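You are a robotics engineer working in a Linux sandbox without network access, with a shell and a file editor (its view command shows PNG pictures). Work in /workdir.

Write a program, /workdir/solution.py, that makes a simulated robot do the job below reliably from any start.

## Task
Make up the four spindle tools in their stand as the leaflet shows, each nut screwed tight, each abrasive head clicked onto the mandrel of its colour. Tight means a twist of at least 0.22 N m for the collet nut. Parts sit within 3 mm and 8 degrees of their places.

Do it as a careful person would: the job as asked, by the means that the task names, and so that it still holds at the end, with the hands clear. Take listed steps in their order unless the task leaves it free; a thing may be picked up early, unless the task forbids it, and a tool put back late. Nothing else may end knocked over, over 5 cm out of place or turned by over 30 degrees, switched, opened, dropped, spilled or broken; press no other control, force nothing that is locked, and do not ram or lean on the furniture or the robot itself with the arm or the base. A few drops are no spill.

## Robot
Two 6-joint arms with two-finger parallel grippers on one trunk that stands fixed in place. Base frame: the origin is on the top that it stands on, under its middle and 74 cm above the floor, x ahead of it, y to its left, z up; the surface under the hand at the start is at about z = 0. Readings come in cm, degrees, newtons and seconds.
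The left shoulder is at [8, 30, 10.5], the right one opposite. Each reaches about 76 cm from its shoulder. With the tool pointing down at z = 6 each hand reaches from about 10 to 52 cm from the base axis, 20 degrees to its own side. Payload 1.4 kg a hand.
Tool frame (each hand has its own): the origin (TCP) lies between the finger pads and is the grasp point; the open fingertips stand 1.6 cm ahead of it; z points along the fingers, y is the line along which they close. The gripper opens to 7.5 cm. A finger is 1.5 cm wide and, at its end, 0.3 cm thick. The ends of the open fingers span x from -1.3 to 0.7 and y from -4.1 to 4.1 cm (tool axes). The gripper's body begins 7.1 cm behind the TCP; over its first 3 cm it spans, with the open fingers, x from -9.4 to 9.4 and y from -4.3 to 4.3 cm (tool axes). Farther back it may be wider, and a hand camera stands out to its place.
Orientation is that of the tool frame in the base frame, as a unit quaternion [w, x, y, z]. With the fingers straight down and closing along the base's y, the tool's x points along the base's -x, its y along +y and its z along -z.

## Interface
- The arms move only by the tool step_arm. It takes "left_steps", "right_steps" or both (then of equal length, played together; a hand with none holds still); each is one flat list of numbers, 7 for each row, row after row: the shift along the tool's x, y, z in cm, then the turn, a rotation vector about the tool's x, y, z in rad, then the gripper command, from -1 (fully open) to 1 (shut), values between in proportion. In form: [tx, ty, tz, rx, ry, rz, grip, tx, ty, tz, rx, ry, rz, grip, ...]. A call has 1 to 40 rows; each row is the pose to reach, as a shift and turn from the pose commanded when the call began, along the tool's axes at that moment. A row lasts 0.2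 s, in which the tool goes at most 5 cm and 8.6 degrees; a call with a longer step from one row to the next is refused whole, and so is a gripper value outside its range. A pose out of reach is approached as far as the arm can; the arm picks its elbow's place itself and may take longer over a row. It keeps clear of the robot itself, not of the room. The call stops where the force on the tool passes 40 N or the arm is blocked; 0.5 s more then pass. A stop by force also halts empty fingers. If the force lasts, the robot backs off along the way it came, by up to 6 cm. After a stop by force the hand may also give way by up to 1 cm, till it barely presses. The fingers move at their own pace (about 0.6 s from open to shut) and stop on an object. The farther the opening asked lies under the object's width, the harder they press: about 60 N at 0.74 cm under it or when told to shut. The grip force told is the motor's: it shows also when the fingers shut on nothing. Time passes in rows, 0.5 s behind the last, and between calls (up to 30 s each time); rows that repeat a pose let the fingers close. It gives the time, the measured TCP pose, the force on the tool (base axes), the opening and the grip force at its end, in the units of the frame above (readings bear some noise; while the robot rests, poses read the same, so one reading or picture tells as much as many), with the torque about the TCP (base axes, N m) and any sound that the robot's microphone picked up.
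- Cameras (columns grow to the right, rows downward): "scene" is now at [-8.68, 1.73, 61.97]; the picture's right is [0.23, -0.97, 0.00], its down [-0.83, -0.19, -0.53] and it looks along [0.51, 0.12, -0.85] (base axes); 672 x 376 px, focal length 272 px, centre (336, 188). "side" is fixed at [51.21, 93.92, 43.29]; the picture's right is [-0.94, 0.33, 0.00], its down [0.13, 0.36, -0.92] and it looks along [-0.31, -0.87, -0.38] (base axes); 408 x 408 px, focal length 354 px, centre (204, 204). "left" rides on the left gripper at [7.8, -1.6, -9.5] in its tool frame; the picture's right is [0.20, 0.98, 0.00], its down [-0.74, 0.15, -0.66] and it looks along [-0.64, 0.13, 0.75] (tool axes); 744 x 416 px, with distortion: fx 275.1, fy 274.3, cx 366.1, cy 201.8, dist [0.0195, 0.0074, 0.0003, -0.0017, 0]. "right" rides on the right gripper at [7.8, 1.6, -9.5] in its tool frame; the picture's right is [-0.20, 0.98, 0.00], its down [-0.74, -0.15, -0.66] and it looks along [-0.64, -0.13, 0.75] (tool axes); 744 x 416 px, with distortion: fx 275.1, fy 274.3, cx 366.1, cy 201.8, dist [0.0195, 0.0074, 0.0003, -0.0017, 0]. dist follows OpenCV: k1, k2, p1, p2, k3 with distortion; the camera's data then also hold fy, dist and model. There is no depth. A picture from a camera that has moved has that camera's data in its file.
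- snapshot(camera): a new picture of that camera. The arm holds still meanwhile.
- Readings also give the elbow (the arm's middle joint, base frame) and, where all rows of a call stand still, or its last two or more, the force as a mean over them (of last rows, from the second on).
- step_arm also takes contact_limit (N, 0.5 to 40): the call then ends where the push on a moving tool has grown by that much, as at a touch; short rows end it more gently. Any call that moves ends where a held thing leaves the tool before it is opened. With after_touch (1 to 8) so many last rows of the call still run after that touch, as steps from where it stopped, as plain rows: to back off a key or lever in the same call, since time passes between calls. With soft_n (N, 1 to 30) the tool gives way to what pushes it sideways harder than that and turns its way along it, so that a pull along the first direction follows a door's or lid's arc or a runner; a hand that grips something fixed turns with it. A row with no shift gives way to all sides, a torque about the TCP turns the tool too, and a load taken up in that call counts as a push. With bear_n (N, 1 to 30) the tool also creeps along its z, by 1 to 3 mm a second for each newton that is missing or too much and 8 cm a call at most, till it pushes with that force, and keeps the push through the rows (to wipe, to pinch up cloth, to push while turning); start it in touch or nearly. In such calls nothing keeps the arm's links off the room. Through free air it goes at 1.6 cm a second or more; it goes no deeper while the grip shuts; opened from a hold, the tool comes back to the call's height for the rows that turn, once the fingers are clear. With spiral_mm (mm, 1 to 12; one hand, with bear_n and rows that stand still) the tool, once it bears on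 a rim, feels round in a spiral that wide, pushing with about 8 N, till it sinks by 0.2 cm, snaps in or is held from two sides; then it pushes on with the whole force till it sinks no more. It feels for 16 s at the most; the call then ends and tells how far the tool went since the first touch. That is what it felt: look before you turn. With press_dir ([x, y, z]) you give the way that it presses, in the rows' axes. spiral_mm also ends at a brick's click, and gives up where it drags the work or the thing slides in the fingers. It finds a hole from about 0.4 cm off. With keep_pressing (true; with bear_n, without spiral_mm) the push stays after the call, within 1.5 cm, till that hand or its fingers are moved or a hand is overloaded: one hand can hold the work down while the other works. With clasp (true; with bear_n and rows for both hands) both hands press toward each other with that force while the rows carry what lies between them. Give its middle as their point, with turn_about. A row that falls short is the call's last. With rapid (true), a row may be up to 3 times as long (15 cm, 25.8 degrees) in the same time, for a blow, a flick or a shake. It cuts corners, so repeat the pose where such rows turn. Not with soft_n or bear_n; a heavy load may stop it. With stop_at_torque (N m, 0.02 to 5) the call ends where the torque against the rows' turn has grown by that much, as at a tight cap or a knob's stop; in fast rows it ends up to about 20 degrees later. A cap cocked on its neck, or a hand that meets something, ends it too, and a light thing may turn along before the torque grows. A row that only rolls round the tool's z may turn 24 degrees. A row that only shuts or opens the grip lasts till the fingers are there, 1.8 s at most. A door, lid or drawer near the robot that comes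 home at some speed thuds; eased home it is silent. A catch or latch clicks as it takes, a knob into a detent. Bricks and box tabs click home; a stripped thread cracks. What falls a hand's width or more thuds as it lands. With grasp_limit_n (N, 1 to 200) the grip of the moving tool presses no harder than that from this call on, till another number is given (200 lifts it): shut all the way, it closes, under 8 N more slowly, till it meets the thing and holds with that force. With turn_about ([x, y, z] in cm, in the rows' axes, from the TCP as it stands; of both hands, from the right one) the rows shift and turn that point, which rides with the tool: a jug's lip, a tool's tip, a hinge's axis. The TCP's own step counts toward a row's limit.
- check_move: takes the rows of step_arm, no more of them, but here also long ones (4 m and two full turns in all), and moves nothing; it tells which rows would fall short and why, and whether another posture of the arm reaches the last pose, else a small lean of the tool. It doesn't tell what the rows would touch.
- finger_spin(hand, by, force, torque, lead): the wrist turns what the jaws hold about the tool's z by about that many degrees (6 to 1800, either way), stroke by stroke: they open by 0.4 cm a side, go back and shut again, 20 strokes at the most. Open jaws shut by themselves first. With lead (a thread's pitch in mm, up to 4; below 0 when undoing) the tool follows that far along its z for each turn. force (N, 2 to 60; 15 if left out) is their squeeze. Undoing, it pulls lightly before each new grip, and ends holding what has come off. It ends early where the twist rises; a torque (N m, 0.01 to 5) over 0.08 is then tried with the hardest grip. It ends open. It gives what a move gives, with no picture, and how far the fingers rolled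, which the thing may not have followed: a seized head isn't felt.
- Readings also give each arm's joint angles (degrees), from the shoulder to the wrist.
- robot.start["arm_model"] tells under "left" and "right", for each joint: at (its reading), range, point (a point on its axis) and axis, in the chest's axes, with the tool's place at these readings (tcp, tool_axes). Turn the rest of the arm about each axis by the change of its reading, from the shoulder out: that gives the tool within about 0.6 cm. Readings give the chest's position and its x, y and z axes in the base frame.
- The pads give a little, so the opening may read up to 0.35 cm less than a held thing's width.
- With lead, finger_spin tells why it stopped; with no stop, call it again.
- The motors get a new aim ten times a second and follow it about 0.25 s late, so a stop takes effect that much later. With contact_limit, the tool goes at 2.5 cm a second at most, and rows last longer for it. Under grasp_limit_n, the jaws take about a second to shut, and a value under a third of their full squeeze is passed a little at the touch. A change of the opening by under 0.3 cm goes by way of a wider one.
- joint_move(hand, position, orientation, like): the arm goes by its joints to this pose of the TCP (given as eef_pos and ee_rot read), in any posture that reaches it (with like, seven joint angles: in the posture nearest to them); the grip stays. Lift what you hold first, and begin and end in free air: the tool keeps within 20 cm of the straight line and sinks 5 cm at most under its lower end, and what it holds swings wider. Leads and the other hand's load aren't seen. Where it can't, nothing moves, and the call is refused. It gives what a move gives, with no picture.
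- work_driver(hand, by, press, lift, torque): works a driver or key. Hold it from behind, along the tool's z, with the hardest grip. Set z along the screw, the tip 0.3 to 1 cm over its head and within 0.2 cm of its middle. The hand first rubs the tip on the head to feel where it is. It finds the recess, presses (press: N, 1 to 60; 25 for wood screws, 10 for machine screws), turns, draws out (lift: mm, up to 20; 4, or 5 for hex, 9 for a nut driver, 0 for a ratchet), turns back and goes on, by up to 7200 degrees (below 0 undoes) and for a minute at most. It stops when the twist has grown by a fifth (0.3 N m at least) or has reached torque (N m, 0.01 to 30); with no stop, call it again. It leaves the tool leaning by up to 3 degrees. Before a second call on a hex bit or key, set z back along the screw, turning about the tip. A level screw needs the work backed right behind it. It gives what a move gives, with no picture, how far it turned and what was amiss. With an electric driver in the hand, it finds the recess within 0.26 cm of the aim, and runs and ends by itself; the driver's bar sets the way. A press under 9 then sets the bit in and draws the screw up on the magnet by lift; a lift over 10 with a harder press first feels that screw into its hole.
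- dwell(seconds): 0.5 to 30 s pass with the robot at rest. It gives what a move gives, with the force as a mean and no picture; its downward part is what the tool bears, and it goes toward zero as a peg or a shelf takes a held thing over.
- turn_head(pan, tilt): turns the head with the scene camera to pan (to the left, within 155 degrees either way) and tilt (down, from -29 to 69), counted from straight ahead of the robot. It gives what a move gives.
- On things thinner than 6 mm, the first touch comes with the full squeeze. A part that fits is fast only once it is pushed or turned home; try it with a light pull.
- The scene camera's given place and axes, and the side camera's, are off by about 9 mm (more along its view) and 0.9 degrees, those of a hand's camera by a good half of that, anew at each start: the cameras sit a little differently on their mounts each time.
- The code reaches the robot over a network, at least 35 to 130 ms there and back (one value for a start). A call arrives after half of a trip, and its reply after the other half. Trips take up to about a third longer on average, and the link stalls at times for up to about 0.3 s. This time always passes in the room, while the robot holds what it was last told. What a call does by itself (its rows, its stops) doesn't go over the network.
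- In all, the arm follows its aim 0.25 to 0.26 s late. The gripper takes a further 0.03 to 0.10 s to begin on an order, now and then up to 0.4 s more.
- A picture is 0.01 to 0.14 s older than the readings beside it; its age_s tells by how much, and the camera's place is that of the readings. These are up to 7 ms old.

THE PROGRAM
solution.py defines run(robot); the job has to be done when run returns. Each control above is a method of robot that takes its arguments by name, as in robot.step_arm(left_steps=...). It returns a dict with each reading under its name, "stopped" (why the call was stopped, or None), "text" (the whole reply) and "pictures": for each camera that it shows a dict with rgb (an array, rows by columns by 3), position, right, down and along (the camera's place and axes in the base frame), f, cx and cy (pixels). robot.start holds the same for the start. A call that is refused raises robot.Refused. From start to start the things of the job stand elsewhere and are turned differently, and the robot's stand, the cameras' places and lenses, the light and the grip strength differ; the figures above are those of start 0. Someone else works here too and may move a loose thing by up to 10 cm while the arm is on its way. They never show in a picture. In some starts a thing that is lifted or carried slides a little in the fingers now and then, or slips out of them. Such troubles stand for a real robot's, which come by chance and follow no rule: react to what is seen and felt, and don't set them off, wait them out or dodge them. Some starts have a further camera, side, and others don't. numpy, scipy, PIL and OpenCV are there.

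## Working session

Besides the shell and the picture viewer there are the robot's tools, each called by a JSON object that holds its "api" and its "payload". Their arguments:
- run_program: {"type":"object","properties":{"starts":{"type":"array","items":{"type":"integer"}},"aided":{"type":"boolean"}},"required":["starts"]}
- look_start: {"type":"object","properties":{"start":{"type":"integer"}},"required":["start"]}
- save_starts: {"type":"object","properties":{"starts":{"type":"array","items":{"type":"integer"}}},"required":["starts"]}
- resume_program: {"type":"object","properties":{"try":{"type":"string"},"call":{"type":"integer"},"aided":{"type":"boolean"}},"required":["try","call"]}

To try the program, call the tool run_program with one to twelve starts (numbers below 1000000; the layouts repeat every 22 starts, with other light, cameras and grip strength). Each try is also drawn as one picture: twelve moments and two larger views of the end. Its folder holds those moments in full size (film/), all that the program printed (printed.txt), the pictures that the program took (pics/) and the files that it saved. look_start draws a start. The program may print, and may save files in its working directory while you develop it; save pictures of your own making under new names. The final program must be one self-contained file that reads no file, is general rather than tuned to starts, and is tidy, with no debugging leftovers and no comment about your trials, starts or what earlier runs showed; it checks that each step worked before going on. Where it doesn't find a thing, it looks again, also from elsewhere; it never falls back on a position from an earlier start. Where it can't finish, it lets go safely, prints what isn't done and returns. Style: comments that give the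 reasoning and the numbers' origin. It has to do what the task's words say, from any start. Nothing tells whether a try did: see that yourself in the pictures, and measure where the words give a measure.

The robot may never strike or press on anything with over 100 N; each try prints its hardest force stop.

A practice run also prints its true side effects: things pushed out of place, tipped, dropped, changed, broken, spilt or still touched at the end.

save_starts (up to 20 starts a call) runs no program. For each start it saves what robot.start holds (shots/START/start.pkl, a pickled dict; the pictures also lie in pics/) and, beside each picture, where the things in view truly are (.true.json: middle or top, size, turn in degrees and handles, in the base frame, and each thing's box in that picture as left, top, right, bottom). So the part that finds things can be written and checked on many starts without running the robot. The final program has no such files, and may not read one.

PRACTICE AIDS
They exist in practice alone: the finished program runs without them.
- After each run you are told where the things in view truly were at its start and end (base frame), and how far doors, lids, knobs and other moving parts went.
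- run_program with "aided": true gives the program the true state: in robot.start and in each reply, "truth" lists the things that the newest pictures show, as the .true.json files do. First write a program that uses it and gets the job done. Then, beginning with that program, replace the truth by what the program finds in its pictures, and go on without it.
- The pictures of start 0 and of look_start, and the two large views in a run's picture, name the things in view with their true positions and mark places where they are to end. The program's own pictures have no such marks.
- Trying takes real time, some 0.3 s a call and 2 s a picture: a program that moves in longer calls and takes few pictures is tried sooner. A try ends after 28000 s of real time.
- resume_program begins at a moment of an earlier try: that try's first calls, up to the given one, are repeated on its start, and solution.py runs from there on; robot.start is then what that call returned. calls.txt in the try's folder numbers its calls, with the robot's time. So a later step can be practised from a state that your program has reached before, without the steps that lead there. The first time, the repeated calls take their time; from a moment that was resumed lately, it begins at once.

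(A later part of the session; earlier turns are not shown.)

```bash
cd /workdir; cat src/e_*.py src/f_*.py
```

```text
# ---------------------------------------------------------------------------------------------
# Finding things: a pose is scored by how much better the pictures' colours are explained with
# the body there than without it.
# ---------------------------------------------------------------------------------------------

def even_directions(count):
    z = (np.arange(count) + .5) / count * 2 - 1
    angle = np.arange(count) * np.pi * (3 - np.sqrt(5))
    return np.c_[np.sqrt(1 - z * z) * np.cos(angle), np.sqrt(1 - z * z) * np.sin(angle), z]


SIGHTS = even_directions(160)
TABLE_FRONT, TABLE_BACK, TABLE_HALF = -6, 77, 64            # the stand is in the middle of its length


def probes_of(shape):
    """For each line of sight: points spread over what shows, their materials, and the area that
    each stands for. Felt tells little, so it gets few points."""
    if shape.probes is None:
        centre, radius = shape.ball
        random, count, found = np.random.default_rng(0), 64 if radius < 6 else 200, []
        for sight in SIGHTS:
            across = np.linalg.svd(sight[None])[2][1:]
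            flat = (shape.points - centre) @ across.T
            aims = centre + random.uniform(flat.min(0), flat.max(0), (12 * count, 2)) @ across
            rays = Rays(centre + 200 * sight, unit(aims - centre - 200 * sight), table=False)
            rays.add(shape, np.eye(4))
            hits = np.flatnonzero(rays.index == 0)
            rarity = np.where(rays.material[hits] == MATERIAL.felt, 6, 1)
            kept = np.resize(np.flatnonzero(np.arange(len(hits)) % rarity == 0), count)
            found.append((rays.points()[hits[kept]], rays.material[hits[kept]],
                          np.ptp(flat, axis=0).prod() * len(hits) / len(aims) * rarity[kept] / rarity[kept].mean()))
        shape.probes = [np.array(part) for part in zip(*found)]
    return shape.probes


def resting(shape, x, y, floor, tilt, heading, spin):
    """Poses with the shape's middle over (x, y) and its lowest point at the floor's height."""
    poses = turn(Z, heading) @ turn(Y, tilt) @ turn(Z, spin - heading)
    lowest = (poses[..., Z, :3] @ shape.points[::2].T).min(-1)
    middle = poses[..., :3, :3] @ shape.ball[0]
    poses[..., :3, 3] = np.stack([x - middle[..., X], y - middle[..., Y], floor - lowest], -1)
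    return poses


def heights(x, y, bodies):
    """The height of whatever is uppermost at these places."""
    eye = np.array([np.mean(x), np.mean(y), 900.])
    return Rays(eye, unit(np.c_[x, y, 0 * x] - eye), [(b, b.pose) for b in bodies]).points()[:, Z]


class Search:
    STRIDE = 3                              # pixels between the rays that draw the known scene

    def __init__(self, world, views):
        self.world, self.drawn = world, {}
        for view in views:
            scene = world.frozen().stage(view)
            rays = self.drawn[view] = view.cast(view.lattice(self.STRIDE), scene)
            x, y, _ = rays.points().T
            middle = next((place(b.pose)[Y] for b in world.bodies if b.kind == 'stand'), y)
            rays.material[(rays.index < 0) & (x > TABLE_BACK)] = MATERIAL.wall
            rays.material[(rays.index < 0) & ((x < TABLE_FRONT) | (abs(y - middle) > TABLE_HALF))] = MATERIAL.robot

    def add(self, body):
        for rays in self.drawn.values():
            rays.add(body.shape, body.pose)

    def sample(self, view, points):
        """At points: whether the view shows them, their colour cells, and the material known there."""
        rays, pixels = self.drawn[view], view.project(points)
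        columns, rows = (view.size - 1 - self.STRIDE // 2) // self.STRIDE + 1
        cell = np.clip((pixels + .5) / self.STRIDE, 0, (columns - 1, rows - 1)).astype(np.int32)
        ray = cell[..., 1] * columns + cell[..., 0]
        shown = view.shows(pixels) & (rays.material[ray] != MATERIAL.robot)
        shown &= norm(points - rays.eye) < rays.depth[ray] + .5
        return shown, view.cells_at(pixels), rays.material[ray]

    def gain(self, shape, poses, rough=False):
        """For each pose the gain in log odds times area, and the area that showed. Rough poses
        get fewer probes, and are forgiven for those that miss."""
        points, materials, areas = probes_of(shape)
        probes, worst = (points.shape[1] // 3, -1) if rough else (None, -4)
        gain, area = np.zeros(len(poses)), np.zeros(len(poses))
        middles = carry(poses, shape.ball[0][None])[:, 0]
        for view, rays in self.drawn.items():
            distance = norm(rays.eye - middles)
            near = view.shows(view.project(middles), -view.focal[0] * shape.ball[1] / distance[:, None])
            near = np.flatnonzero(near)
            for batch in np.array_split(near, len(near) // 3000 + 1):
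                sight = np.einsum('nij,ni->nj', poses[batch, :3, :3], rays.eye - middles[batch])
                sight = (sight @ SIGHTS.T).argmax(1)
                shown, cells, known = self.sample(view, carry(poses[batch], points[sight, :probes]))
                material = materials[sight, :probes]
                shown &= (material != MATERIAL.felt) | (known == MATERIAL.blue)     # else it does not stand out
                weight = shown * areas[sight, :probes] * np.minimum(1, 40 / distance[batch, None])  # far views blur
                gain[batch] += (weight * np.clip(ODDS[material, cells] - ODDS[known, cells], worst, 4)).mean(1)
                area[batch] += weight.mean(1)
        return gain, area

    def oddness(self, x, y, z):
        """The share of the views in which a point has a colour that the known scene lacks."""
        points, odd, seen = np.stack(np.broadcast_arrays(x, y, z), -1), 0, 0
        for view in self.drawn:
            shown, cells, known = self.sample(view, points)
            odd, seen = odd + shown * (ODDS[known, cells] < 2), seen + shown
        return odd / np.maximum(seen, 1)

    def polish(self, shape, start, scatter):
        """Climbs from the arguments of resting() to the best pose nearby."""
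        best, scatter = np.array(start, float), np.array(scatter, float)
        for count in (300, 200, 120, 120, 120, 120, 120, 120):
            tries = best + self.world.random.normal(size=(count, 6)) * scatter
            tries[:, 2] = np.maximum(tries[:, 2], 0)
            elite = tries[np.argsort(-self.gain(shape, resting(shape, *tries.T))[0])[:12]]
            best, scatter = elite.mean(0), .7 * elite.std(0) + .35 * scatter
        return self.rate(shape, resting(shape, *best))

    def rate(self, shape, pose):
        gain, area = self.gain(shape, pose[None])
        return SimpleNamespace(pose=pose, gain=gain[0], merit=gain[0] / (area[0] + .5))

    def best(self, shape, starts, scatter, count):
        """The best few distinct poses, each polished, from many rows of arguments of resting()."""
        if not len(starts):
            return []
        gain, found = self.gain(shape, resting(shape, *starts.T), rough=True)[0], []
        for _ in range(count):
            start = starts[gain.argmax()]
            if gain.max() <= 0:
                break
            found.append(self.polish(shape, start, scatter))
            if 0 < start[3] < np.pi:        # it lies, and may do so end for end
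                found.append(self.polish(shape, start + (0, 0, 0, 0, np.pi, 0), scatter))
            gain[norm(starts[:, :2] - start[:2]) < 3] = 0
            gain[gaps(starts[:, None, :3] + UP * .5, 0, [(shape, found[-1].pose)], -FAR) < .15 * shape.radius] = 0
        return sorted(found, key=lambda f: -f.gain)

    def fixtures(self, kind):
        """Candidates for a fixture, which stands flat and turned no more than 40 degrees."""
        shape = SHAPES[kind]
        x, y = grid(np.arange(10, 75, 1.5), np.arange(-70, 70, 1.5))
        odd = self.oddness(x, y, shape.height * .6) > .4
        k, spin = grid(np.flatnonzero(odd), np.arange(-40, 41, 8) * DEG)
        found = self.best(shape, np.c_[x[k], y[k], np.zeros((len(k), 3)), spin], (1, 1, 0, 0, 0, .07), 4)
        # A place that shows in many views gains most; one that fits has the best merit.
        return sorted((f for f in found if f.merit > 1), key=lambda f: -f.merit**3 * f.gain)

    def check(self, kind, pose, sigmas):
        """Fits a candidate's edges in its nearest views. Gives the body and the share that held."""
        world = self.world.frozen()
        body = world.add(Body(kind, pose), sigmas)
        probes = carry(pose, body.shape.points[::len(body.shape.points) // 30 + 1])
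        views = [view for view in self.drawn if self.sample(view, probes)[0].mean() > .6]
        views = sorted(views, key=lambda view: norm(place(view.pose) - place(pose)))[:3]
        for view in views[::-1]:
            world.fit(view, [body])
        counts, shares = np.transpose([world.fit(view, [body]).get(body, (0, 0)) for view in views] + [(1, 0)])
        return body, counts @ shares / counts.sum()

    def parts(self, kind, count, x, y, tumbled=False, likely=()):
        """Candidates for a loose part over these points or at likely poses, best first. Only a
        part that has tumbled may stand on its head."""
        shape = SHAPES[kind]
        floor = heights(x, y, [b for b in self.world.bodies if b.kind in LANDMARKS])
        if kind == 'felt bob':              # only a sliver of its hub stands out: try everywhere
            k, tilt = grid(np.arange(len(x)), (0, np.pi)[:1 + tumbled])
            found = self.best(shape, np.c_[x[k], y[k], floor[k], tilt, 0 * k, 0 * k], (.4, .4, 0, 0, 0, 0), 5)
        else:
            odd = self.oddness(x, y, floor + .6 * shape.height)
            k, tilt = grid(np.flatnonzero(odd > .2), (0, np.pi)[:1 + tumbled])
            starts = np.c_[x[k], y[k], floor[k] + .2, tilt, 0 * k, 0 * k]
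            found = self.best(shape, starts, (.5, .5, .4, .12, 1.5, 1.5), count + 2)
        odd = self.oddness(x, y, floor + .8 * shape.radius)
        k, heading = grid(np.flatnonzero(odd > .4), np.arange(0, 360, 30) * DEG)
        starts = np.c_[x[k], y[k], floor[k], 0 * k + 84 * DEG, heading, heading]
        found += self.best(shape, starts, (.5, .5, .1, .2, .2, 1.), count // 2 + 2)
        found += [self.rate(shape, pose) for pose in likely]
        found = [f for f in found if f.merit > .4 and (tumbled or tilt_of(f.pose) < 120 * DEG)]
        for f in found:
            f.body, f.share = self.check(kind, *at_rest(kind, f.pose, self.world.bodies))
        return sorted(found, key=lambda f: -f.merit * f.share**3 * f.gain**.3)


def at_rest(kind, pose, others):
    """A rough pose of a loose part put straight if it stands, and the spreads of its errors."""
    if tilt_of(pose) > 9 * DEG:
        return pose, spread(.25, .2, 4, 8)
    x, y, _ = Body(kind, pose).middle()
    under = heights(np.r_[x + .3], np.r_[y + .3], [b for b in others if b.kind in LANDMARKS])[0]
    pose = shift((x, y, under if under < 1 else place(pose)[Z])) @ turn(Z, heading_of(pose))
    return pose, spread(.25, .01 if under < .1 else .1, .2 if under < .1 else 1.5, 15)


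# ---------------------------------------------------------------------------------------------
# Planning. The arm is a set of balls; a ball's distance from a convex solid is taken as its
# largest distance from any face's plane, which is never too optimistic.
# ---------------------------------------------------------------------------------------------

FULL_OPENING = 7.5
FAR = 3.                                    # gaps wider than this are all the same
HIGH = np.array([-15, 5, -45, 0]) * DEG     # shoulder to wrist: the hand drawn in, 30 cm up
PARKED = {name: np.r_[np.sign(y) * 60 * DEG, HIGH, 0] for name, (_, y, _) in BASES.items()}
OVERHEAD = 11.                              # clears the tallest loose thing, a chuck on a strip
FINGER_GAP = .7                             # between each open finger and the part

# How high on itself each part is held, how far ahead of the TCP, and how wide it is there.
# The collet is taken by the very tips, which must stay above the chuck that it goes into.
GRIPS = {kind: SimpleNamespace(height=height, depth=depth, width=width)
         for kinds, height, depth, width in (
             (['chuck'], 8.3, .5, 3.2), (['collet'], 2.65, 1.2, 2.38), (['nut'], 1.1, .9, 4.22),
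             (['router bit', 'red mandrel', 'blue mandrel', 'yellow mandrel'], 5.8, .6, .98),
             (['flap wheel'], 2.7, .8, 4.36), (['felt bob'], 2.5, .8, 3.2), (['disc pad'], 2.65, .8, 5))
         for kind in kinds}
LEANS, SPINS = np.arange(-20, 140, 6) * DEG, np.arange(0, 360, 10) * DEG


def grasp_of(kind, lean, spin, depth=None):
    """The tool in a part's frame. The fingers close across the part's axis, come from the side
    opposite to spin, and lean away from that axis, the camera's side lowest."""
    grip = GRIPS[kind]
    return (shift(UP * grip.height) @ turn(Z, spin) @ turn(Y, -lean) @ DOWN @
            shift((.1, 0, -(depth or grip.depth))))


def hand_balls(arm, width):
    """Rows of x, y, z and radius in the tool frame; away from the tips they are padded."""
    balls = []
    for z, back, count, inner, thick in ((1.5, -.6, 3, 0, .32), (.8, -1.3, 4, 0, .42),
                                         (0, -2, 4, 0, .56), (-1, -2.9, 4, 0, .85),
                                         (-2, -3.9, 4, .1, 1.25), (-3.3, -5.4, 4, .2, 1.85),
                                         (-4.6, -8, 5, .3, 2.4), (-5.8, -9.8, 6, .2, 2.75)):
        balls += [(x, side * (width + inner + thick) / 2, z, (thick - inner) / 2) for side in (-1, 1)
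                  for x in np.linspace(back + thick / 3, .56 - thick / 3, count)]
    balls += [(x, y, -7.6, 1.7) for x in np.linspace(-8.5, -.4, 5) for y in (-3.1, -1, 1, 3.1)]
    side = place(CAMERA_MOUNTS[arm.name])[Y]
    balls += [(8.5, side, -10.8, 2.1)] + [(x, side * (x + 4) / 12, -11.7, 1.4) for x in (0, 2, 4, 6)]
    return np.array(balls + [(-8, 0, -9.8, 2.3), (-4.4, 0, -11.5, 3.7), (-4.4, 0, -15.5, 3.7)])


LIMB_BALLS = {1: np.array([(0, 0, z, 4.2) for z in (3, 9, 15, 21, 26.4)]),
              2: np.array([(x, 0, 6 * min(x / 6, 1), 4.5) for x in (6, 12, 18, 24.5)]),
              3: np.array([(0, 0, -7, 4.2), (6.7, 0, -6.7, 4.7)])}


def load_balls(shape, in_hand):
    """Points on a held part's rims."""
    points = shape.points[::2]
    return np.c_[carry(in_hand, points), np.zeros(len(points))]


def gaps(centres, radii, obstacles, floor=0.):
    """The smallest gap, for each row of balls, to the floor and the obstacles."""
    flat, radius = centres.reshape(-1, 3), np.resize(radii, centres.size // 3)
    x, y, z = np.ascontiguousarray(flat.T)
    gap = np.minimum(z - radius - floor, FAR)
    for shape, pose in obstacles:
        corners = carry(pose, shape.points)
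        low, high = corners.min(0) - FAR, corners.max(0) + FAR
        near = np.flatnonzero((y + radius > low[Y]) & (y - radius < high[Y]))
        near = near[(z[near] - radius[near] < high[Z]) & (x[near] + radius[near] > low[X]) &
                    (x[near] - radius[near] < high[X])]
        if len(near):
            local = (flat[near] - place(pose)) @ pose[:3, :3]
            apart = np.min([(local @ s.planes[:, :3].T + s.planes[:, 3]).max(1) for s in shape.solids], 0)
            gap[near] = np.minimum(gap[near], apart - radius[near])
    return gap.reshape(centres.shape[:-1]).min(-1)


def overlap(one, other):
    """Whether the axis of either body runs through the other."""
    return any(gaps(carry(a.pose, np.outer((.2, .5, .8), UP * a.shape.height)), 0, [(b.shape, b.pose)], -FAR) < .2
               for a, b in ((one, other), (other, one)))


def above(arm, joints):
    """The joints 7 cm straight up, leaning outward as far as the wrist then needs; a list of one or none."""
    tool, across = arm.tool(joints), np.array([np.sin(joints[0]), -np.cos(joints[0]), 0])
    found = arm.joints_for(np.array([nudged(tool, np.r_[7 * UP, across * lean * DEG]) for lean in range(0, 41, 5)]))
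    return list(found[joint_room(found) > 3 * DEG][:1])


def worth_seeing(points, cameras, near):
    """How well a hand's camera sees each point from each pose: best from close by and above."""
    local = carry(inverse(cameras), points)
    across, down = (local[..., k] / np.maximum(local[..., Z], .1) for k in (X, Y))
    # The picture spans 1.3 by 0.72 each way; the fingers fill a wedge from its middle down.
    shown = (abs(across) < 1.2) & (abs(down) < .66) & (down < np.maximum(-.2, abs(across) - .7))
    distance = norm(local)
    steep = np.clip(2 * (place(cameras)[:, Z:] - points[:, Z]) / distance - .4, 0, 1)
    return (shown * np.minimum(1, near / distance) * steep / (1 + .3 * across**2)).astype(np.float32)


class Planner:
    def __init__(self, world):
        self.world, self.clutter = world, []

    def obstacles(self, arm, without=()):
        """All that an arm may run into. To be without the other arm is to have it parked."""
        bodies = [b for b in self.world.bodies + self.clutter if b not in without and b.holder is not arm]
        found = [(b.shape, self.world.pose_of(b)) for b in bodies] + [(FOOTINGS, np.eye(4))]
        other = self.world.other(arm)
        frames = other.frames(PARKED[other.name] if other in without else other.joints)
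        found += [(shape, frames[k]) for k, shape in LIMBS.items()] + [(STALK, frames[6])]
        return found + [(shape, frames[6] @ shift((0, side * other.width / 2, 0)))
                        for side, shape in FINGERS.items()]

    def clearance(self, arm, joints, width, load=None, without=()):
        """At each row of joints the gap round the arm, and the height of its lowest point.
        The load is a held part's balls."""
        frames, hand = arm.frames(joints), hand_balls(arm, width)
        hand = hand if load is None else np.vstack([hand, load])
        balls = {6: hand, 2: LIMB_BALLS[2], 3: LIMB_BALLS[3]}
        centres = np.concatenate([carry(frames[:, k], b[:, :3]) for k, b in balls.items()], 1)
        radii = np.concatenate([b[:, 3] for b in balls.values()])
        gap = gaps(centres, radii, self.obstacles(arm, without))
        own = np.concatenate([carry(frames[:, 1], LIMB_BALLS[1][:, :3]),
                              carry(frames[:, 0], np.array([(0, 0, 3.), (1, 0, 8)]))], 1)
        apart = norm(centres[:, :len(hand), None] - own[:, None]) - hand[:, 3, None] - 4.8
        return np.minimum(gap, apart.min((1, 2))), (centres[..., Z] - radii).min(1)

    def path(self, arm, goal, width, without=()):
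        """Corners of a free path in joint space: straight if it can be, else by way of height.
        Since things may have been moved, it keeps overhead except near its ends."""
        load = load_balls(arm.load.shape, arm.load.pose) if arm.load else None
        start = arm.joints
        end_gaps, end_lows = self.clearance(arm, np.array([start, goal]), width, load, without)

        def free(corners, climb):
            legs = [np.linspace(a, b, int(abs(b - a).max() / (2 * DEG)) + 2)
                    for a, b in zip(corners, corners[1:])]
            joints = np.vstack(legs)
            tips = place(arm.tool(joints))
            off = tips[:, None] - tips[[0, -1]]
            gap, low = self.clearance(arm, joints, width, load, without)
            # Near its ends a path cannot be asked for more room than the ends have.
            return ((gap > (.8 * end_gaps - .05 + .2 * norm(off)).min(1).clip(max=2.5)).all() and
                    (low > (end_lows - 1 + climb * norm(off[..., :2])).min(1).clip(max=OVERHEAD)).all())

        def raised(joints, part):
            return np.r_[joints[0], joints[1:5] + part * (HIGH - joints[1:5]), joints[5]]

        ways = [[]] + [[raised((start + goal) / 2, part)] for part in (.3, .6)]
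        outs, ins = ([[], above(arm, end)] + [[raised(end, part)] for part in (.3, .6, 1)] +
                     [above(arm, end) + [raised(end, 1)]] for end in (start, goal))
        ways += [out + into[::-1] for out in outs for into in ins]
        ways.sort(key=lambda way: abs(np.diff([start, *way, goal], axis=0)).max(1).sum() + .2 * len(way))
        for _ in range(40):
            wander = self.world.random.normal(size=(2, 6)) * (.2, .15, .15, .3, .3, .5)
            way = np.array([raised(start, .5), raised(goal, .5)]) + wander
            ways.append(list(np.clip(way, JOINT_LOW + .1, JOINT_HIGH - .1)))
        return next((way + [goal] for climb in (.5, 0) for way in ways if free([start, *way, goal], climb)), None)

    def viewpoint(self, arm, points, weights, near, around=None):
        """Corners of a path to where the hand's camera sees the most weight of these points, and
        what each is worth from there. Closer than near is worth no more. If joints are given to
        stay around, the view is sought there."""
        random = self.world.random
        if around is None:
            towards = points[weights > 0] - BASES[arm.name]
            bearings = (np.arctan2(towards[:, Y], towards[:, X]) / DEG).clip(-140, 140)
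            low = (max(bearings.min() - 40, -130), -40, -50, -70, -50, -112)
            high = (min(bearings.max() + 40, 130), 70, 60, -5, 50, 112)
            joints, around, hurry = random.uniform(low, high, (12000, 6)) * DEG, arm.joints, .06
        else:
            joints, hurry = around + (random.normal(size=(4000, 6)) * (6, 14, 14, 18, 10, 15) - (0, 10, 5, 0, 0, 0)) * DEG, .4
        cameras = arm.tool(joints) @ arm.mount()
        keep = (cameras[:, Z, Z] < -.4) & (place(cameras)[:, Z] > OVERHEAD + 7) & (joint_room(joints) > 3 * DEG)
        joints, cameras = joints[keep], cameras[keep]
        worth = np.vstack([worth_seeing(points, batch, near) for batch in np.array_split(cameras, 30)])
        best = np.argsort(-worth @ weights * (1 - hurry * abs(joints - around).max(1)))[:600]
        for batch in np.array_split(best, 6) if len(best) > 5 else ():
            gap, low = self.clearance(arm, joints[batch], FULL_OPENING)
            for k in batch[(gap >= FAR - .5) & (low > OVERHEAD + 1.5)][:2]:
                way = self.path(arm, joints[k], FULL_OPENING)
                if way and worth[k] @ weights > 0:
                    return way, worth[k]
        return None, 0 * weights

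    def strain(self, arm, body, pose, grasps, rise):
        """The cost of each grasp of a body at a pose, as the hand comes down on it from a height
        and goes up again; infinite where a joint comes near its stop or the hand near anything."""
        joints = arm.joints_for(shift(np.outer((0, .5, 1), UP * rise))[:, None] @ pose @ grasps)
        room, cost = joint_room(joints).min(0) / DEG, np.full(len(grasps), np.inf)
        able = np.flatnonzero(room > 4)
        if len(able):
            joints, width = joints[:, able], GRIPS[body.kind].width + 2 * FINGER_GAP
            gap = self.clearance(arm, joints.reshape(-1, 6), width, without=(body, self.world.other(arm)))[0]
            hand = hand_balls(arm, width)
            own = gaps(carry(grasps[able], hand[:, :3]), hand[:, 3], [(body.shape, np.eye(4))], -99)
            gap = np.minimum(gap.reshape(3, -1).min(0), own + .2)
            # An arm that is nearly straight needs large, uncertain joint moves for small steps.
            straight = np.maximum(-joints[..., 2].min(0) / DEG - 35, 0) / 15
            cost[able] = np.where(gap > .1, 8 / room[able] + .25 / np.maximum(gap, .1) + straight, np.inf)
        return cost
```

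```bash
cd /workdir; cat src/g_*.py src/h_*.py
```

```text
# ---------------------------------------------------------------------------------------------
# Driving the robot. Every move is given from the measured pose, so that whatever the soft
# joints left over from the move before is made up for.
# ---------------------------------------------------------------------------------------------

class Trouble(Exception):
    """A step did not work as it should."""


def row_share(joints):
    """The steps between rows of joints, as shares of the 5 cm and 8.6 degrees that a row may go."""
    tools = chain(joints)[:, 6]
    steps = as_step(inverse(tools[:-1]) @ tools[1:])
    return np.maximum(norm(steps[:, :3]) / 4.5, norm(steps[:, 3:]) / (8.3 * DEG))


class Driver:
    def __init__(self, robot):
        self.robot, self.world = robot, World()
        self.planner, self.arms = Planner(self.world), list(self.world.arms.values())
        self.opening = {arm: FULL_OPENING for arm in self.arms}
        self.views, self.heard = [], ''
        self.read(robot.start)

    def read(self, reply):
        self.reply = reply
        self.heard += ' '.join(line for line in reply['text'].split('\n') if line.startswith('heard'))
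        for arm in self.arms:
            arm.read(reply)
        return reply

    def rows(self, arm, joints, **options):
        """Plays rows of joint readings, 0.2 s each, and returns why they stopped, if they did."""
        joints = np.vstack([arm.joints, joints])
        parts = row_share(joints).astype(int) + 1
        joints = np.vstack([np.linspace(a, b, n + 1)[1:] for a, b, n in zip(joints, joints[1:], parts)])
        origin, tools = chain(arm.joints)[6], chain(joints)[:, 6]
        grip = 1 - 2 * self.opening[arm] / FULL_OPENING
        for first in range(0, len(tools), 40):
            steps = as_step(inverse(origin) @ tools[first:first + 40])
            options[arm.name + '_steps'] = np.c_[steps, np.full(len(steps), grip)].ravel().tolist()
            if self.read(self.robot.step_arm(**options))['stopped']:
                break
            origin = tools[first:first + 40][-1]
        if arm.load and arm.width < .3:
            raise Trouble(f'the {arm.load.kind} slipped out of the fingers')
        return self.reply['stopped']

    def follow(self, arm, corners):
        """Runs along a planned path, easing into each corner, since the arm lags by 0.25 s."""
        rows, start = [], arm.joints
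        for end in corners:
            for count in itertools.count(2):
                t = np.linspace(0, 1, count + 1)[:, None]
                joints = start + (end - start) * (t - .13 * np.sin(2 * np.pi * t))
                if row_share(joints).max() < 1:
                    break
            rows, start = rows + list(joints[1:]), end
        if self.rows(arm, rows):
            raise Trouble(f'the {arm.name} arm was stopped on its way: {self.reply["stopped"]}')

    def travel(self, arm, joints, without=()):
        way = self.planner.path(arm, joints, max(arm.width, self.opening[arm]), without)
        if not way:
            raise Trouble(f'no free path for the {arm.name} arm')
        self.follow(arm, way)

    def slide(self, arm, tool, step=1.2, rest=0, **options):
        """Moves the tool straight to a true pose, by so many cm a row."""
        start = arm.tool()
        change = np.r_[place(tool) - place(start), as_step(tool @ inverse(start))[3:]]
        count = int(max(norm(change[:3]) / step, norm(change[3:]) / (6 * DEG))) + 1
        joints = arm.joints_for(np.array([nudged(start, change * min(k / count, 1))
                                          for k in range(1, count + rest + 1)]))
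        if joint_room(joints).min() < 0:
            raise Trouble(f'the {arm.name} arm cannot reach')
        return self.rows(arm, joints, **options)

    def grip(self, arm, opening, **options):
        self.opening[arm] = min(opening, FULL_OPENING)
        self.rows(arm, [arm.joints] * 2, **options)
        return arm.width

    def park(self, arm):
        """Draws the arm in and swings it outward, where it is out of the way and out of view."""
        if abs(arm.joints - PARKED[arm.name]).max() > 3 * DEG:
            self.travel(arm, PARKED[arm.name])

    def picture(self, camera):
        view = self.world.view(camera, self.robot.snapshot(camera=camera)['pictures'][camera])
        self.views.append(view)
        return view

    def look(self, camera, **options):
        return self.world.fit(self.picture(camera), **options)

    def head_picture(self, point):
        pan = np.arctan2(point[Y], point[X] + 16) / DEG         # the head turns 16 cm behind the origin
        self.read(self.robot.turn_head(pan=float(pan), tilt=56.))
        return self.picture('scene')


# ---------------------------------------------------------------------------------------------
# Getting to know the bench, and keeping track of what lies on it.
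# ---------------------------------------------------------------------------------------------

# Large things first: what they explain in the pictures is then not taken for something small.
NEEDED = {'chuck': 4, 'flap wheel': 1, 'disc pad': 1, 'nut': 4, 'collet': 4, 'felt bob': 1,
          **dict.fromkeys(SHANKS.values(), 1)}
SURE = .5           # a part that is there shows over 0.6 of its edges, an empty place under 0.4


class Surveyor(Driver):
    def __init__(self, robot):
        super().__init__(robot)
        self.stand, self.fast, self.tumbled = None, [], set()   # fast: the parts in the stand
        self.lost = []                      # parts that are no longer where they were believed

    def all(self, kind):
        return [body for body in self.world.bodies if body.kind == kind]

    def missing(self):
        return {kind: count - len(self.all(kind)) for kind, count in NEEDED.items() if count > len(self.all(kind))}

    def bench(self, spacing, centres=(), radius=np.inf):
        """Points on the table within the arms' reach, or those of them near some centres."""
        x, y = grid(np.arange(TABLE_FRONT + 3, TABLE_BACK, spacing),
                    place(self.stand.pose)[Y] + np.arange(1 - TABLE_HALF, TABLE_HALF, spacing))
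        reach = np.min([np.hypot(x - bx, y - by) for bx, by, _ in BASES.values()], 0)
        near = np.min([np.hypot(x - cx, y - cy) for cx, cy, _ in centres] or [0 * x], 0)
        return np.c_[x, y, 0 * x][(5 < reach) & (reach < 66) & (near < radius)]

    def rise(self):
        """Lifts both hands straight up, before anything is known of what stands round them."""
        for arm in self.arms:
            for joints in above(arm, arm.joints):
                self.slide(arm, arm.tool(joints), 2.5)
            self.park(arm)

    def find_stand(self):
        for spread_out in (18, 0, 36):
            for y in {-spread_out, spread_out}:
                self.head_picture((30, y))
            search = Search(self.world, self.views)
            for kind in ('stand', 'block'):
                for found in search.fixtures(kind)[:1]:
                    if found.merit > 1.5 and not self.all(kind):
                        search.add(self.world.add(Body(kind, found.pose), spread(2, 0, 0, 3)))
            if self.all('stand'):
                self.stand, = self.all('stand')
                # Until the leaflet is found it may be anywhere from 16 cm behind the stand on.
                self.planner.clutter = [Body('leaflet', self.stand.pose @ shift((16, y, 0))) for y in (-40, 0, 40)]
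                return self.refit()
        raise Trouble('the stand was not found')

    def find_fixtures(self):
        """The blue fixtures look alike, so each place goes to the kind whose edges fit it best."""
        search, sigmas, candidates = self.refit(), spread(.5, 0, 0, 2), []
        for kind in LANDMARKS:
            for found in search.fixtures(kind) if not self.all(kind) else ():
                found.body, found.share = search.check(kind, found.pose, sigmas)
                candidates.append(found)
        for found in sorted(candidates, key=lambda f: -f.share * f.merit):
            if found.share > SURE and not any(b.kind == found.body.kind or overlap(b, found.body) for b in self.world.bodies):
                self.world.add(found.body, sigmas)
        for found in search.fixtures('leaflet')[:1]:
            self.world.add(Body('leaflet', found.pose), sigmas)
            self.planner.clutter = []

    def marks(self):
        return np.vstack([carry(b.pose, b.shape.solids[0].points) for b in self.world.bodies if b.kind in LANDMARKS])

    def calibrate(self, arm):
        """A hand's camera learns its arm's errors on the fixtures."""
        marks, learnt = self.marks(), 0
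        for _ in range(10):
            weights = self.world.random.uniform(.3, 1, len(marks))
            way, _ = self.planner.viewpoint(arm, marks, weights, 35)
            if way:
                self.follow(arm, way)
                learnt += bool(self.look(arm.name, fingers=True))
            if learnt == 2:
                return
        raise Trouble(f'the {arm.name} camera could not be matched to the stand')

    def scan(self, arm, cells, need, most):
        """Takes pictures of cells on the table for as long as a view is worth a good part of what
        they still need, which is counted down. A fixture in view keeps the picture's pose right."""
        marks, mine = self.marks(), cells[:, Y] * BASES[arm.name][Y] > 0
        enough = min(len(cells) * .2, 28)
        for _ in range(most):
            weights = np.r_[need.clip(0) * (.3 + mine), np.full(len(marks), .4 * enough / len(marks))]
            if weights[:len(cells)].sum() < enough:
                break
            way, worth = self.planner.viewpoint(arm, np.vstack([cells, marks]), weights, 28)
            if worth[:len(cells)] @ weights[:len(cells)] < enough:
                break
            self.follow(arm, way)
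            self.look(arm.name)
            need -= worth[:len(cells)]

    def refit(self):
        """Old pictures again, with all that has been learnt since."""
        for view in self.views:
            self.world.fit(view)
        return Search(self.world, [view for view in self.views if view.fitted])

    def survey(self):
        self.rise()
        self.find_stand()
        cells = self.bench(4.)
        need = np.full(len(cells), 2.2)
        for arm in self.arms:
            self.calibrate(arm)
            # The arm is over the middle now, so the head sees where it was parked.
            self.world.fit(self.head_picture((20, 1.5 * BASES[arm.name][Y])))
            self.scan(arm, cells, need, 10)
            self.park(arm)
        if 'side' in self.robot.start['pictures']:
            self.look('side')
        self.find_fixtures()
        self.find_parts()
        self.restock()

    def find_parts(self):
        search, slots = self.refit(), self.slots()
        if slots:
            gains = np.array([search.gain(SHAPES[kind], np.array(slots))[0] for kind in SHANKS.values()])
            order = max(itertools.permutations(range(4)), key=lambda order: gains[range(4), order].sum())
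            for kind, k in zip(SHANKS.values(), order):
                search.add(self.world.add(Body(kind, slots[k]), spread(.08, .05, 1, 0)))
        self.take_stock(search, self.bench(.8))

    def slots(self):
        return [rack.pose @ shift((0, y, RACK_FLOOR)) for rack in self.all('rack') for y in RACK_SLOTS]

    def take_stock(self, search, points, last=False):
        """Adds the missing parts to the world, as far as they show over these points. In the last
        resort the right colours make up for poor edges; each part is confirmed before it is taken."""
        for kind, count in self.missing().items():
            likely = [b.pose for b in self.lost if b.kind == kind] + self.slots() * (kind in SHANKS.values())
            for found in search.parts(kind, count, points[:, X], points[:, Y], kind in self.tumbled, likely):
                others = [b for b in self.world.bodies if b.kind in NEEDED and not b.holder and
                          (b.kind == kind or b not in self.fast)]
                sure = found.share > SURE or (last and found.share > .35 and found.merit > 2.2)
                if sure and kind in self.missing() and not any(overlap(found.body, b) for b in others):
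                    pose, sigmas = at_rest(kind, found.body.pose, self.world.bodies)
                    search.add(self.world.add(Body(kind, pose), sigmas))
        self.lost = [body for body in self.lost if body.kind in self.missing()]

    def restock(self):
        """Looks for missing parts with new pictures, in widening circles round their last places."""
        for attempt, radius in enumerate((13, 26, np.inf, np.inf)):
            self.views = self.views[:0] if len(self.views) > 8 or radius < 20 else self.views
            centres = [body.middle() for body in self.lost]
            if not self.missing():
                break
            if not centres and radius < np.inf:
                continue
            cells = self.bench(3. if radius < 20 else 4., centres, radius)
            need = np.full(len(cells), 1.8)
            for arm in sorted(self.arms, key=lambda arm: norm(cells - BASES[arm.name]).mean()):
                if (need > .5).mean() > .1:
                    self.park(self.world.other(arm))
                    self.scan(arm, cells, need, 8)
            self.take_stock(Search(self.world, [view for view in self.views if view.fitted]),
                            self.bench(.8, centres, radius), attempt == 3)
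        self.lost = []

    def lose(self, body):
        if body.holder:
            body.pose, body.holder.load, body.holder = self.world.pose_of(body), None, None
            self.tumbled.add(body.kind)
        self.world.remove(body)
        self.lost.append(body)

    def audit(self, seen):
        """Loose parts whose edges and colours both are gone from the last picture have been
        moved. They are sought in that same picture first."""
        view = self.views[-1]
        for body, (count, share) in seen.items():
            if body.kind in NEEDED and body not in self.fast and not body.holder and count > 30 and share < .4:
                world = self.world.frozen()
                world.bodies.remove(body)
                if Search(world, [view]).rate(body.shape, body.pose).merit < .8:
                    self.lose(body)
                    self.take_stock(Search(self.world, [view]), self.bench(.8, [body.middle()], 13))
```

```bash
cd /workdir; cat src/i_*.py
```

```text
# ---------------------------------------------------------------------------------------------
# Picking parts up and putting them down.
# ---------------------------------------------------------------------------------------------

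TURNED = (np.arange(len(SPINS))[:, None] + np.arange(len(SPINS))) % len(SPINS)
TOUCH = 9           # N; the joints' friction alone changes the force reading by up to 8
# How a held part may lie off, along the tool's axes: the pads leave it no play along y.
IN_HAND = np.array([.25, .04, .3, .7 * DEG, 4 * DEG, 1.5 * DEG])


class Handler(Surveyor):
    def __init__(self, robot):
        super().__init__(robot)
        self.failed = []                    # legs that went wrong; their grasps are shunned

    def rise_for(self, body, pose):
        """How far above a pose a part is free of all that is in or round it, and open fingers are
        free of the part."""
        x, y = grid(*[np.linspace(-1, 1, 13) * body.shape.radius] * 2)
        x, y, _ = (np.c_[x, y, 0 * x][np.hypot(x, y) <= body.shape.radius] + body.middle(pose)).T
        top = heights(x, y, [b for b in self.world.bodies if b is not body and not b.holder]).max()
        bottom = carry(pose, body.shape.points)[:, Z].min()
        return max(top + 1 - bottom, 4.2 if body.kind in SHANKS.values() else 3.2)

    def free_spots(self, body):
        """A few places on the table with room round them, those that both arms reach first."""
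        points = self.bench(2.)
        reach = np.array([norm(points - base) for base in BASES.values()])
        others = [(b.shape, b.pose) for b in self.world.bodies if b is not body and not b.holder]
        ring = np.array([(4 * np.cos(a), 4 * np.sin(a), .5) for a in SPINS[::4]] + [(0, 0, .5)])
        room = gaps(points[:, None] + ring, np.zeros(len(ring)), others + [(FOOTINGS, np.eye(4))], -FAR)
        worth = np.where((room > .5) & (reach.min(0) > 20), room - .3 * np.maximum(reach.max(0), 40), -np.inf)
        spots = []
        while len(spots) < 9 and np.isfinite(worth.max()):
            spots.append(points[worth.argmax()])
            worth[norm(points - spots[-1]) < 7] = -np.inf
        return spots

    def plan_leg(self, body, goal, relay=True):
        """The arm, the grasp and the pose to carry a part to: its goal if one grasp suits both
        ends, else a place on the table from where it can be taken anew, by either arm."""
        lying = tilt_of(body.pose) > 45 * DEG
        depth = 1.35 if lying and body.kind in SHANKS.values() else None    # the table is near
        grasps = grasp_of(body.kind, *grid(LEANS, SPINS), depth)

        def costs(pose):
            rise = self.rise_for(body, pose)
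            found = [self.planner.strain(arm, body, pose, grasps, rise) for arm in self.arms]
            return np.reshape(found, (2, len(LEANS), len(SPINS)))

        # Axes from here on: arm, lean, how the part is turned when set down, spin of the grasp.
        # The more the hand leans, the less its camera sees of the top of things.
        leaning = (abs(LEANS - 15 * DEG) / (35 * DEG))[:, None, None]**2
        here = costs(body.pose)[:, :, None] + leaning
        for leg in self.failed:
            off = as_step(inverse(leg.start @ leg.grasp) @ body.pose @ grasps) / np.repeat((4, 30 * DEG), 3)
            here[self.arms.index(leg.arm)] += 4 * np.exp(-norm(off)**2).reshape(here.shape[1:])
        there = costs(goal)[..., TURNED]
        if body.kind == 'chuck':
            there[:, :, abs(np.sin(SPINS)) > .01] = np.inf
        plans = [(here + there, goal)]
        # A part that can be gripped with little lean can at least be stood up afterwards.
        onward = np.minimum(there.min(2, keepdims=True), 20 if lying else np.inf) + 3 * leaning
        for tilt, headings in ((0, [0]), (np.pi / 2, SPINS[::6])):
            if not relay or not np.isfinite(here.min()) or min(p[0].min() for p in plans) < (15 if tilt else 7):
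                break
            for spot, heading in itertools.product(self.free_spots(body), headings):
                pose = resting(body.shape, *spot, tilt, heading, 0)
                between = costs(pose)[..., TURNED]
                plans.append((here + between + (between + onward).min((0, 1, 3))[:, None] + 3, pose))
        total, pose = min(plans, key=lambda plan: plan[0].min())
        arm, lean, turned, spin = np.unravel_index(total.argmin(), total.shape)
        return SimpleNamespace(body=body, start=body.pose, goal=goal, pose=pose @ turn(Z, SPINS[turned]),
                               arm=self.arms[arm], grasp=grasp_of(body.kind, LEANS[lean], SPINS[spin], depth),
                               last=pose is goal, cost=total.min())

    def settle(self, arm, tool, **options):
        """Slides to a true pose, and again if the joints' friction has kept the tool off it."""
        for _ in range(3):
            if self.slide(arm, tool, **options) or norm(place(arm.tool()) - place(tool)) < .08:
                break
        return self.reply['stopped']

    def examine(self, arm, body, sigmas, doubts=()):
        """Takes a picture and fits a part anew in it. Each doubt is a share of its edges under
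        which other poses are tried, those poses and their spreads; one has to fit clearly better.
        Returns the share of its edges that were found, None if too few should show."""
        view = self.picture(arm.name)
        self.audit(self.world.fit(view, [b for b in self.world.bodies if b is not body], fingers=True))
        if not view.fitted:
            return None
        before = body.pose
        best = self.try_pose(view, body, before, sigmas)[0] if doubts else 1
        for enough, poses, wider in doubts:
            if best < enough:
                share, pose = max((self.try_pose(view, body, p, wider) for p in poses), key=lambda t: t[0])
                if share > best + (.05 if body.holder else .01):
                    best, body.pose = share, pose
        self.world.doubt(body, sigmas)
        count, share = self.world.fit(view, [body]).get(body, (0, 0))
        if share < SURE:
            body.pose = before
        return share if count > 20 else None

    def try_pose(self, view, body, pose, sigmas):
        world = self.world.frozen()
        world.bodies.remove(body)
        twin = world.add(Body(body.kind, pose, holder=body.holder), sigmas)
        world.fit(view, [twin])
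        count, share = world.fit(view, [twin]).get(twin, (0, 0))
        return share * count / (count + 5), twin.pose

    def confirm(self, arm, body):
        """Makes sure that a loose part is still there, and how it lies."""
        sigmas, doubts = at_rest(body.kind, body.pose, self.world.bodies)[1], []
        if body.kind == 'chuck':                                                # the flats
            doubts = [(1, body.pose @ turn(Z, SPINS[2:18:2]), sigmas)]
        elif tilt_of(body.pose) > 45 * DEG or body.kind in self.tumbled:        # end for end
            doubts = [(1, [body.pose @ shift(UP * body.shape.height) @ turn(X, np.pi)], sigmas)]
        share = self.examine(arm, body, sigmas, doubts)
        if share is not None and share < SURE:
            self.lose(body)
            self.take_stock(Search(self.world, self.views[-1:]), self.bench(.8, [body.middle()], 13))
            raise Trouble(f'the {body.kind} is not where it was')
        return share is not None

    def pick(self, leg):
        """Takes a part, after a look from overhead and one from just above it. If it lies
        otherwise than was thought, the leg is planned anew."""
        body = leg.body
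        rise = shift(UP * self.rise_for(body, body.pose))
        self.park(self.world.other(leg.arm))
        ring = body.middle() + np.array([(r * np.cos(a), r * np.sin(a), 0) for r in (2, 8) for a in SPINS[::3]])
        way, _ = self.planner.viewpoint(leg.arm, ring, np.repeat((3, 1), 12), 20,
                                        leg.arm.joints_for(rise @ body.pose @ leg.grasp))
        if way:
            self.opening[leg.arm] = FULL_OPENING
            self.follow(leg.arm, way)
            self.confirm(leg.arm, body)
        for looks in range(4):
            change = as_step(inverse(leg.start) @ body.pose)
            if norm(change[:3]) > .6 or norm(change[3:]) > 8 * DEG:
                vars(leg).update(vars(self.plan_leg(body, leg.goal)))
            elif looks:
                break
            if self.lost or not np.isfinite(leg.cost) or looks == 3:
                raise Trouble(f'there is no sure way to the {body.kind}')
            self.park(self.world.other(leg.arm))
            self.opening[leg.arm] = GRIPS[body.kind].width + 2 * FINGER_GAP
            self.travel(leg.arm, leg.arm.joints_for(rise @ body.pose @ leg.grasp))
            self.confirm(leg.arm, body)
        arm, tool = leg.arm, body.pose @ leg.grasp
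        self.views = []
        try:
            self.slide(arm, shift(UP * .3) @ tool, .8)
            if self.reply['stopped'] or self.settle(arm, tool):
                raise Trouble(f'the fingers met something on the way to the {body.kind}')
            self.take(arm, body)
        finally:
            self.slide(arm, rise @ tool)

    def take(self, arm, body):
        """Shuts the fingers on a part. They centre it between them and set it square to them."""
        grip = GRIPS[body.kind]
        if not -.5 < self.grip(arm, 0) - grip.width < .25:          # the pads give up to 0.35
            self.grip(arm, grip.width + 2 * FINGER_GAP)
            raise Trouble(f'the fingers did not shut on the {body.kind}')
        pose = inverse(arm.tool()) @ body.pose @ shift(UP * grip.height)
        square = nudged(pose, np.r_[0, -pose[Y, 3], 0, np.cross(axis_of(pose), unit(axis_of(pose) * (1, 0, 1)))])
        body.pose, body.holder, arm.load = square @ shift(-UP * grip.height), arm, body
        self.world.doubt(body, IN_HAND / 3)

    def check_load(self, arm):
        """Sees how the part sits in the fingers; it may have slid along them or swung round."""
        body = arm.load
        slips = [shift(UP * slid) @ turn(Y, swung * DEG) @ body.pose
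                 for slid, swung in zip(*grid((-.5, 0, .5, 1), (-30, -15, 0, 15, 30)))]
        share = self.examine(arm, body, IN_HAND / 3, [(1, [body.pose], IN_HAND), (SURE + .1, slips, IN_HAND)])
        if share is not None and share < SURE - .1:
            raise Trouble(f'it is not clear how the {body.kind} sits in the fingers')

    def aim(self, arm, pose, tool=None):
        """The tool's pose that brings its load to a pose: for a round part, the one nearest to a
        given pose of the tool or to the present one."""
        if arm.load.kind in ROUND:
            pose = laid_on((arm.tool() if tool is None else tool) @ arm.load.pose, pose)
        return pose @ inverse(arm.load.pose)

    def bring(self, leg):
        """Carries the part to above where the leg ends."""
        arm, body = leg.arm, leg.body
        self.check_load(arm)
        above = shift(UP * self.rise_for(body, leg.pose)) @ leg.pose
        joints = arm.joints_for(self.aim(arm, above, above @ leg.grasp))
        if joint_room(joints) < 0:
            raise Trouble(f'the {body.kind} has swung too far in the fingers')
        self.travel(arm, joints)
        self.check_load(arm)

    def let_go(self, arm):
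        """Opens the fingers and lifts them clear."""
        body = arm.load
        body.pose, body.holder, arm.load = self.world.pose_of(body), None, None
        self.world.doubt(body, spread(.2, .2, 2, 4))
        self.grip(arm, max(arm.width, GRIPS[body.kind].width) + 2 * FINGER_GAP)
        self.views = []
        self.withdraw(arm, self.rise_for(body, body.pose))

    def withdraw(self, arm, rise):
        """Lifts the hand straight up, as much of the way as its joints allow."""
        tools = shift(np.outer(np.linspace(1, .1, 10), UP * rise)) @ arm.tool()
        for tool in tools[joint_room(arm.joints_for(tools)) > DEG][:1]:
            self.slide(arm, tool)

    def set_down(self, arm, pose):
        """Lowers the load on to the table and lets go."""
        body = arm.load
        self.slide(arm, self.aim(arm, shift(UP * .5) @ pose), .8, contact_limit=2 * TOUCH)
        self.slide(arm, self.aim(arm, shift(UP * -.2) @ pose), .2, contact_limit=TOUCH)
        self.let_go(arm)
        body.pose = at_rest(body.kind, laid_on(body.pose, pose), self.world.bodies)[0]
```

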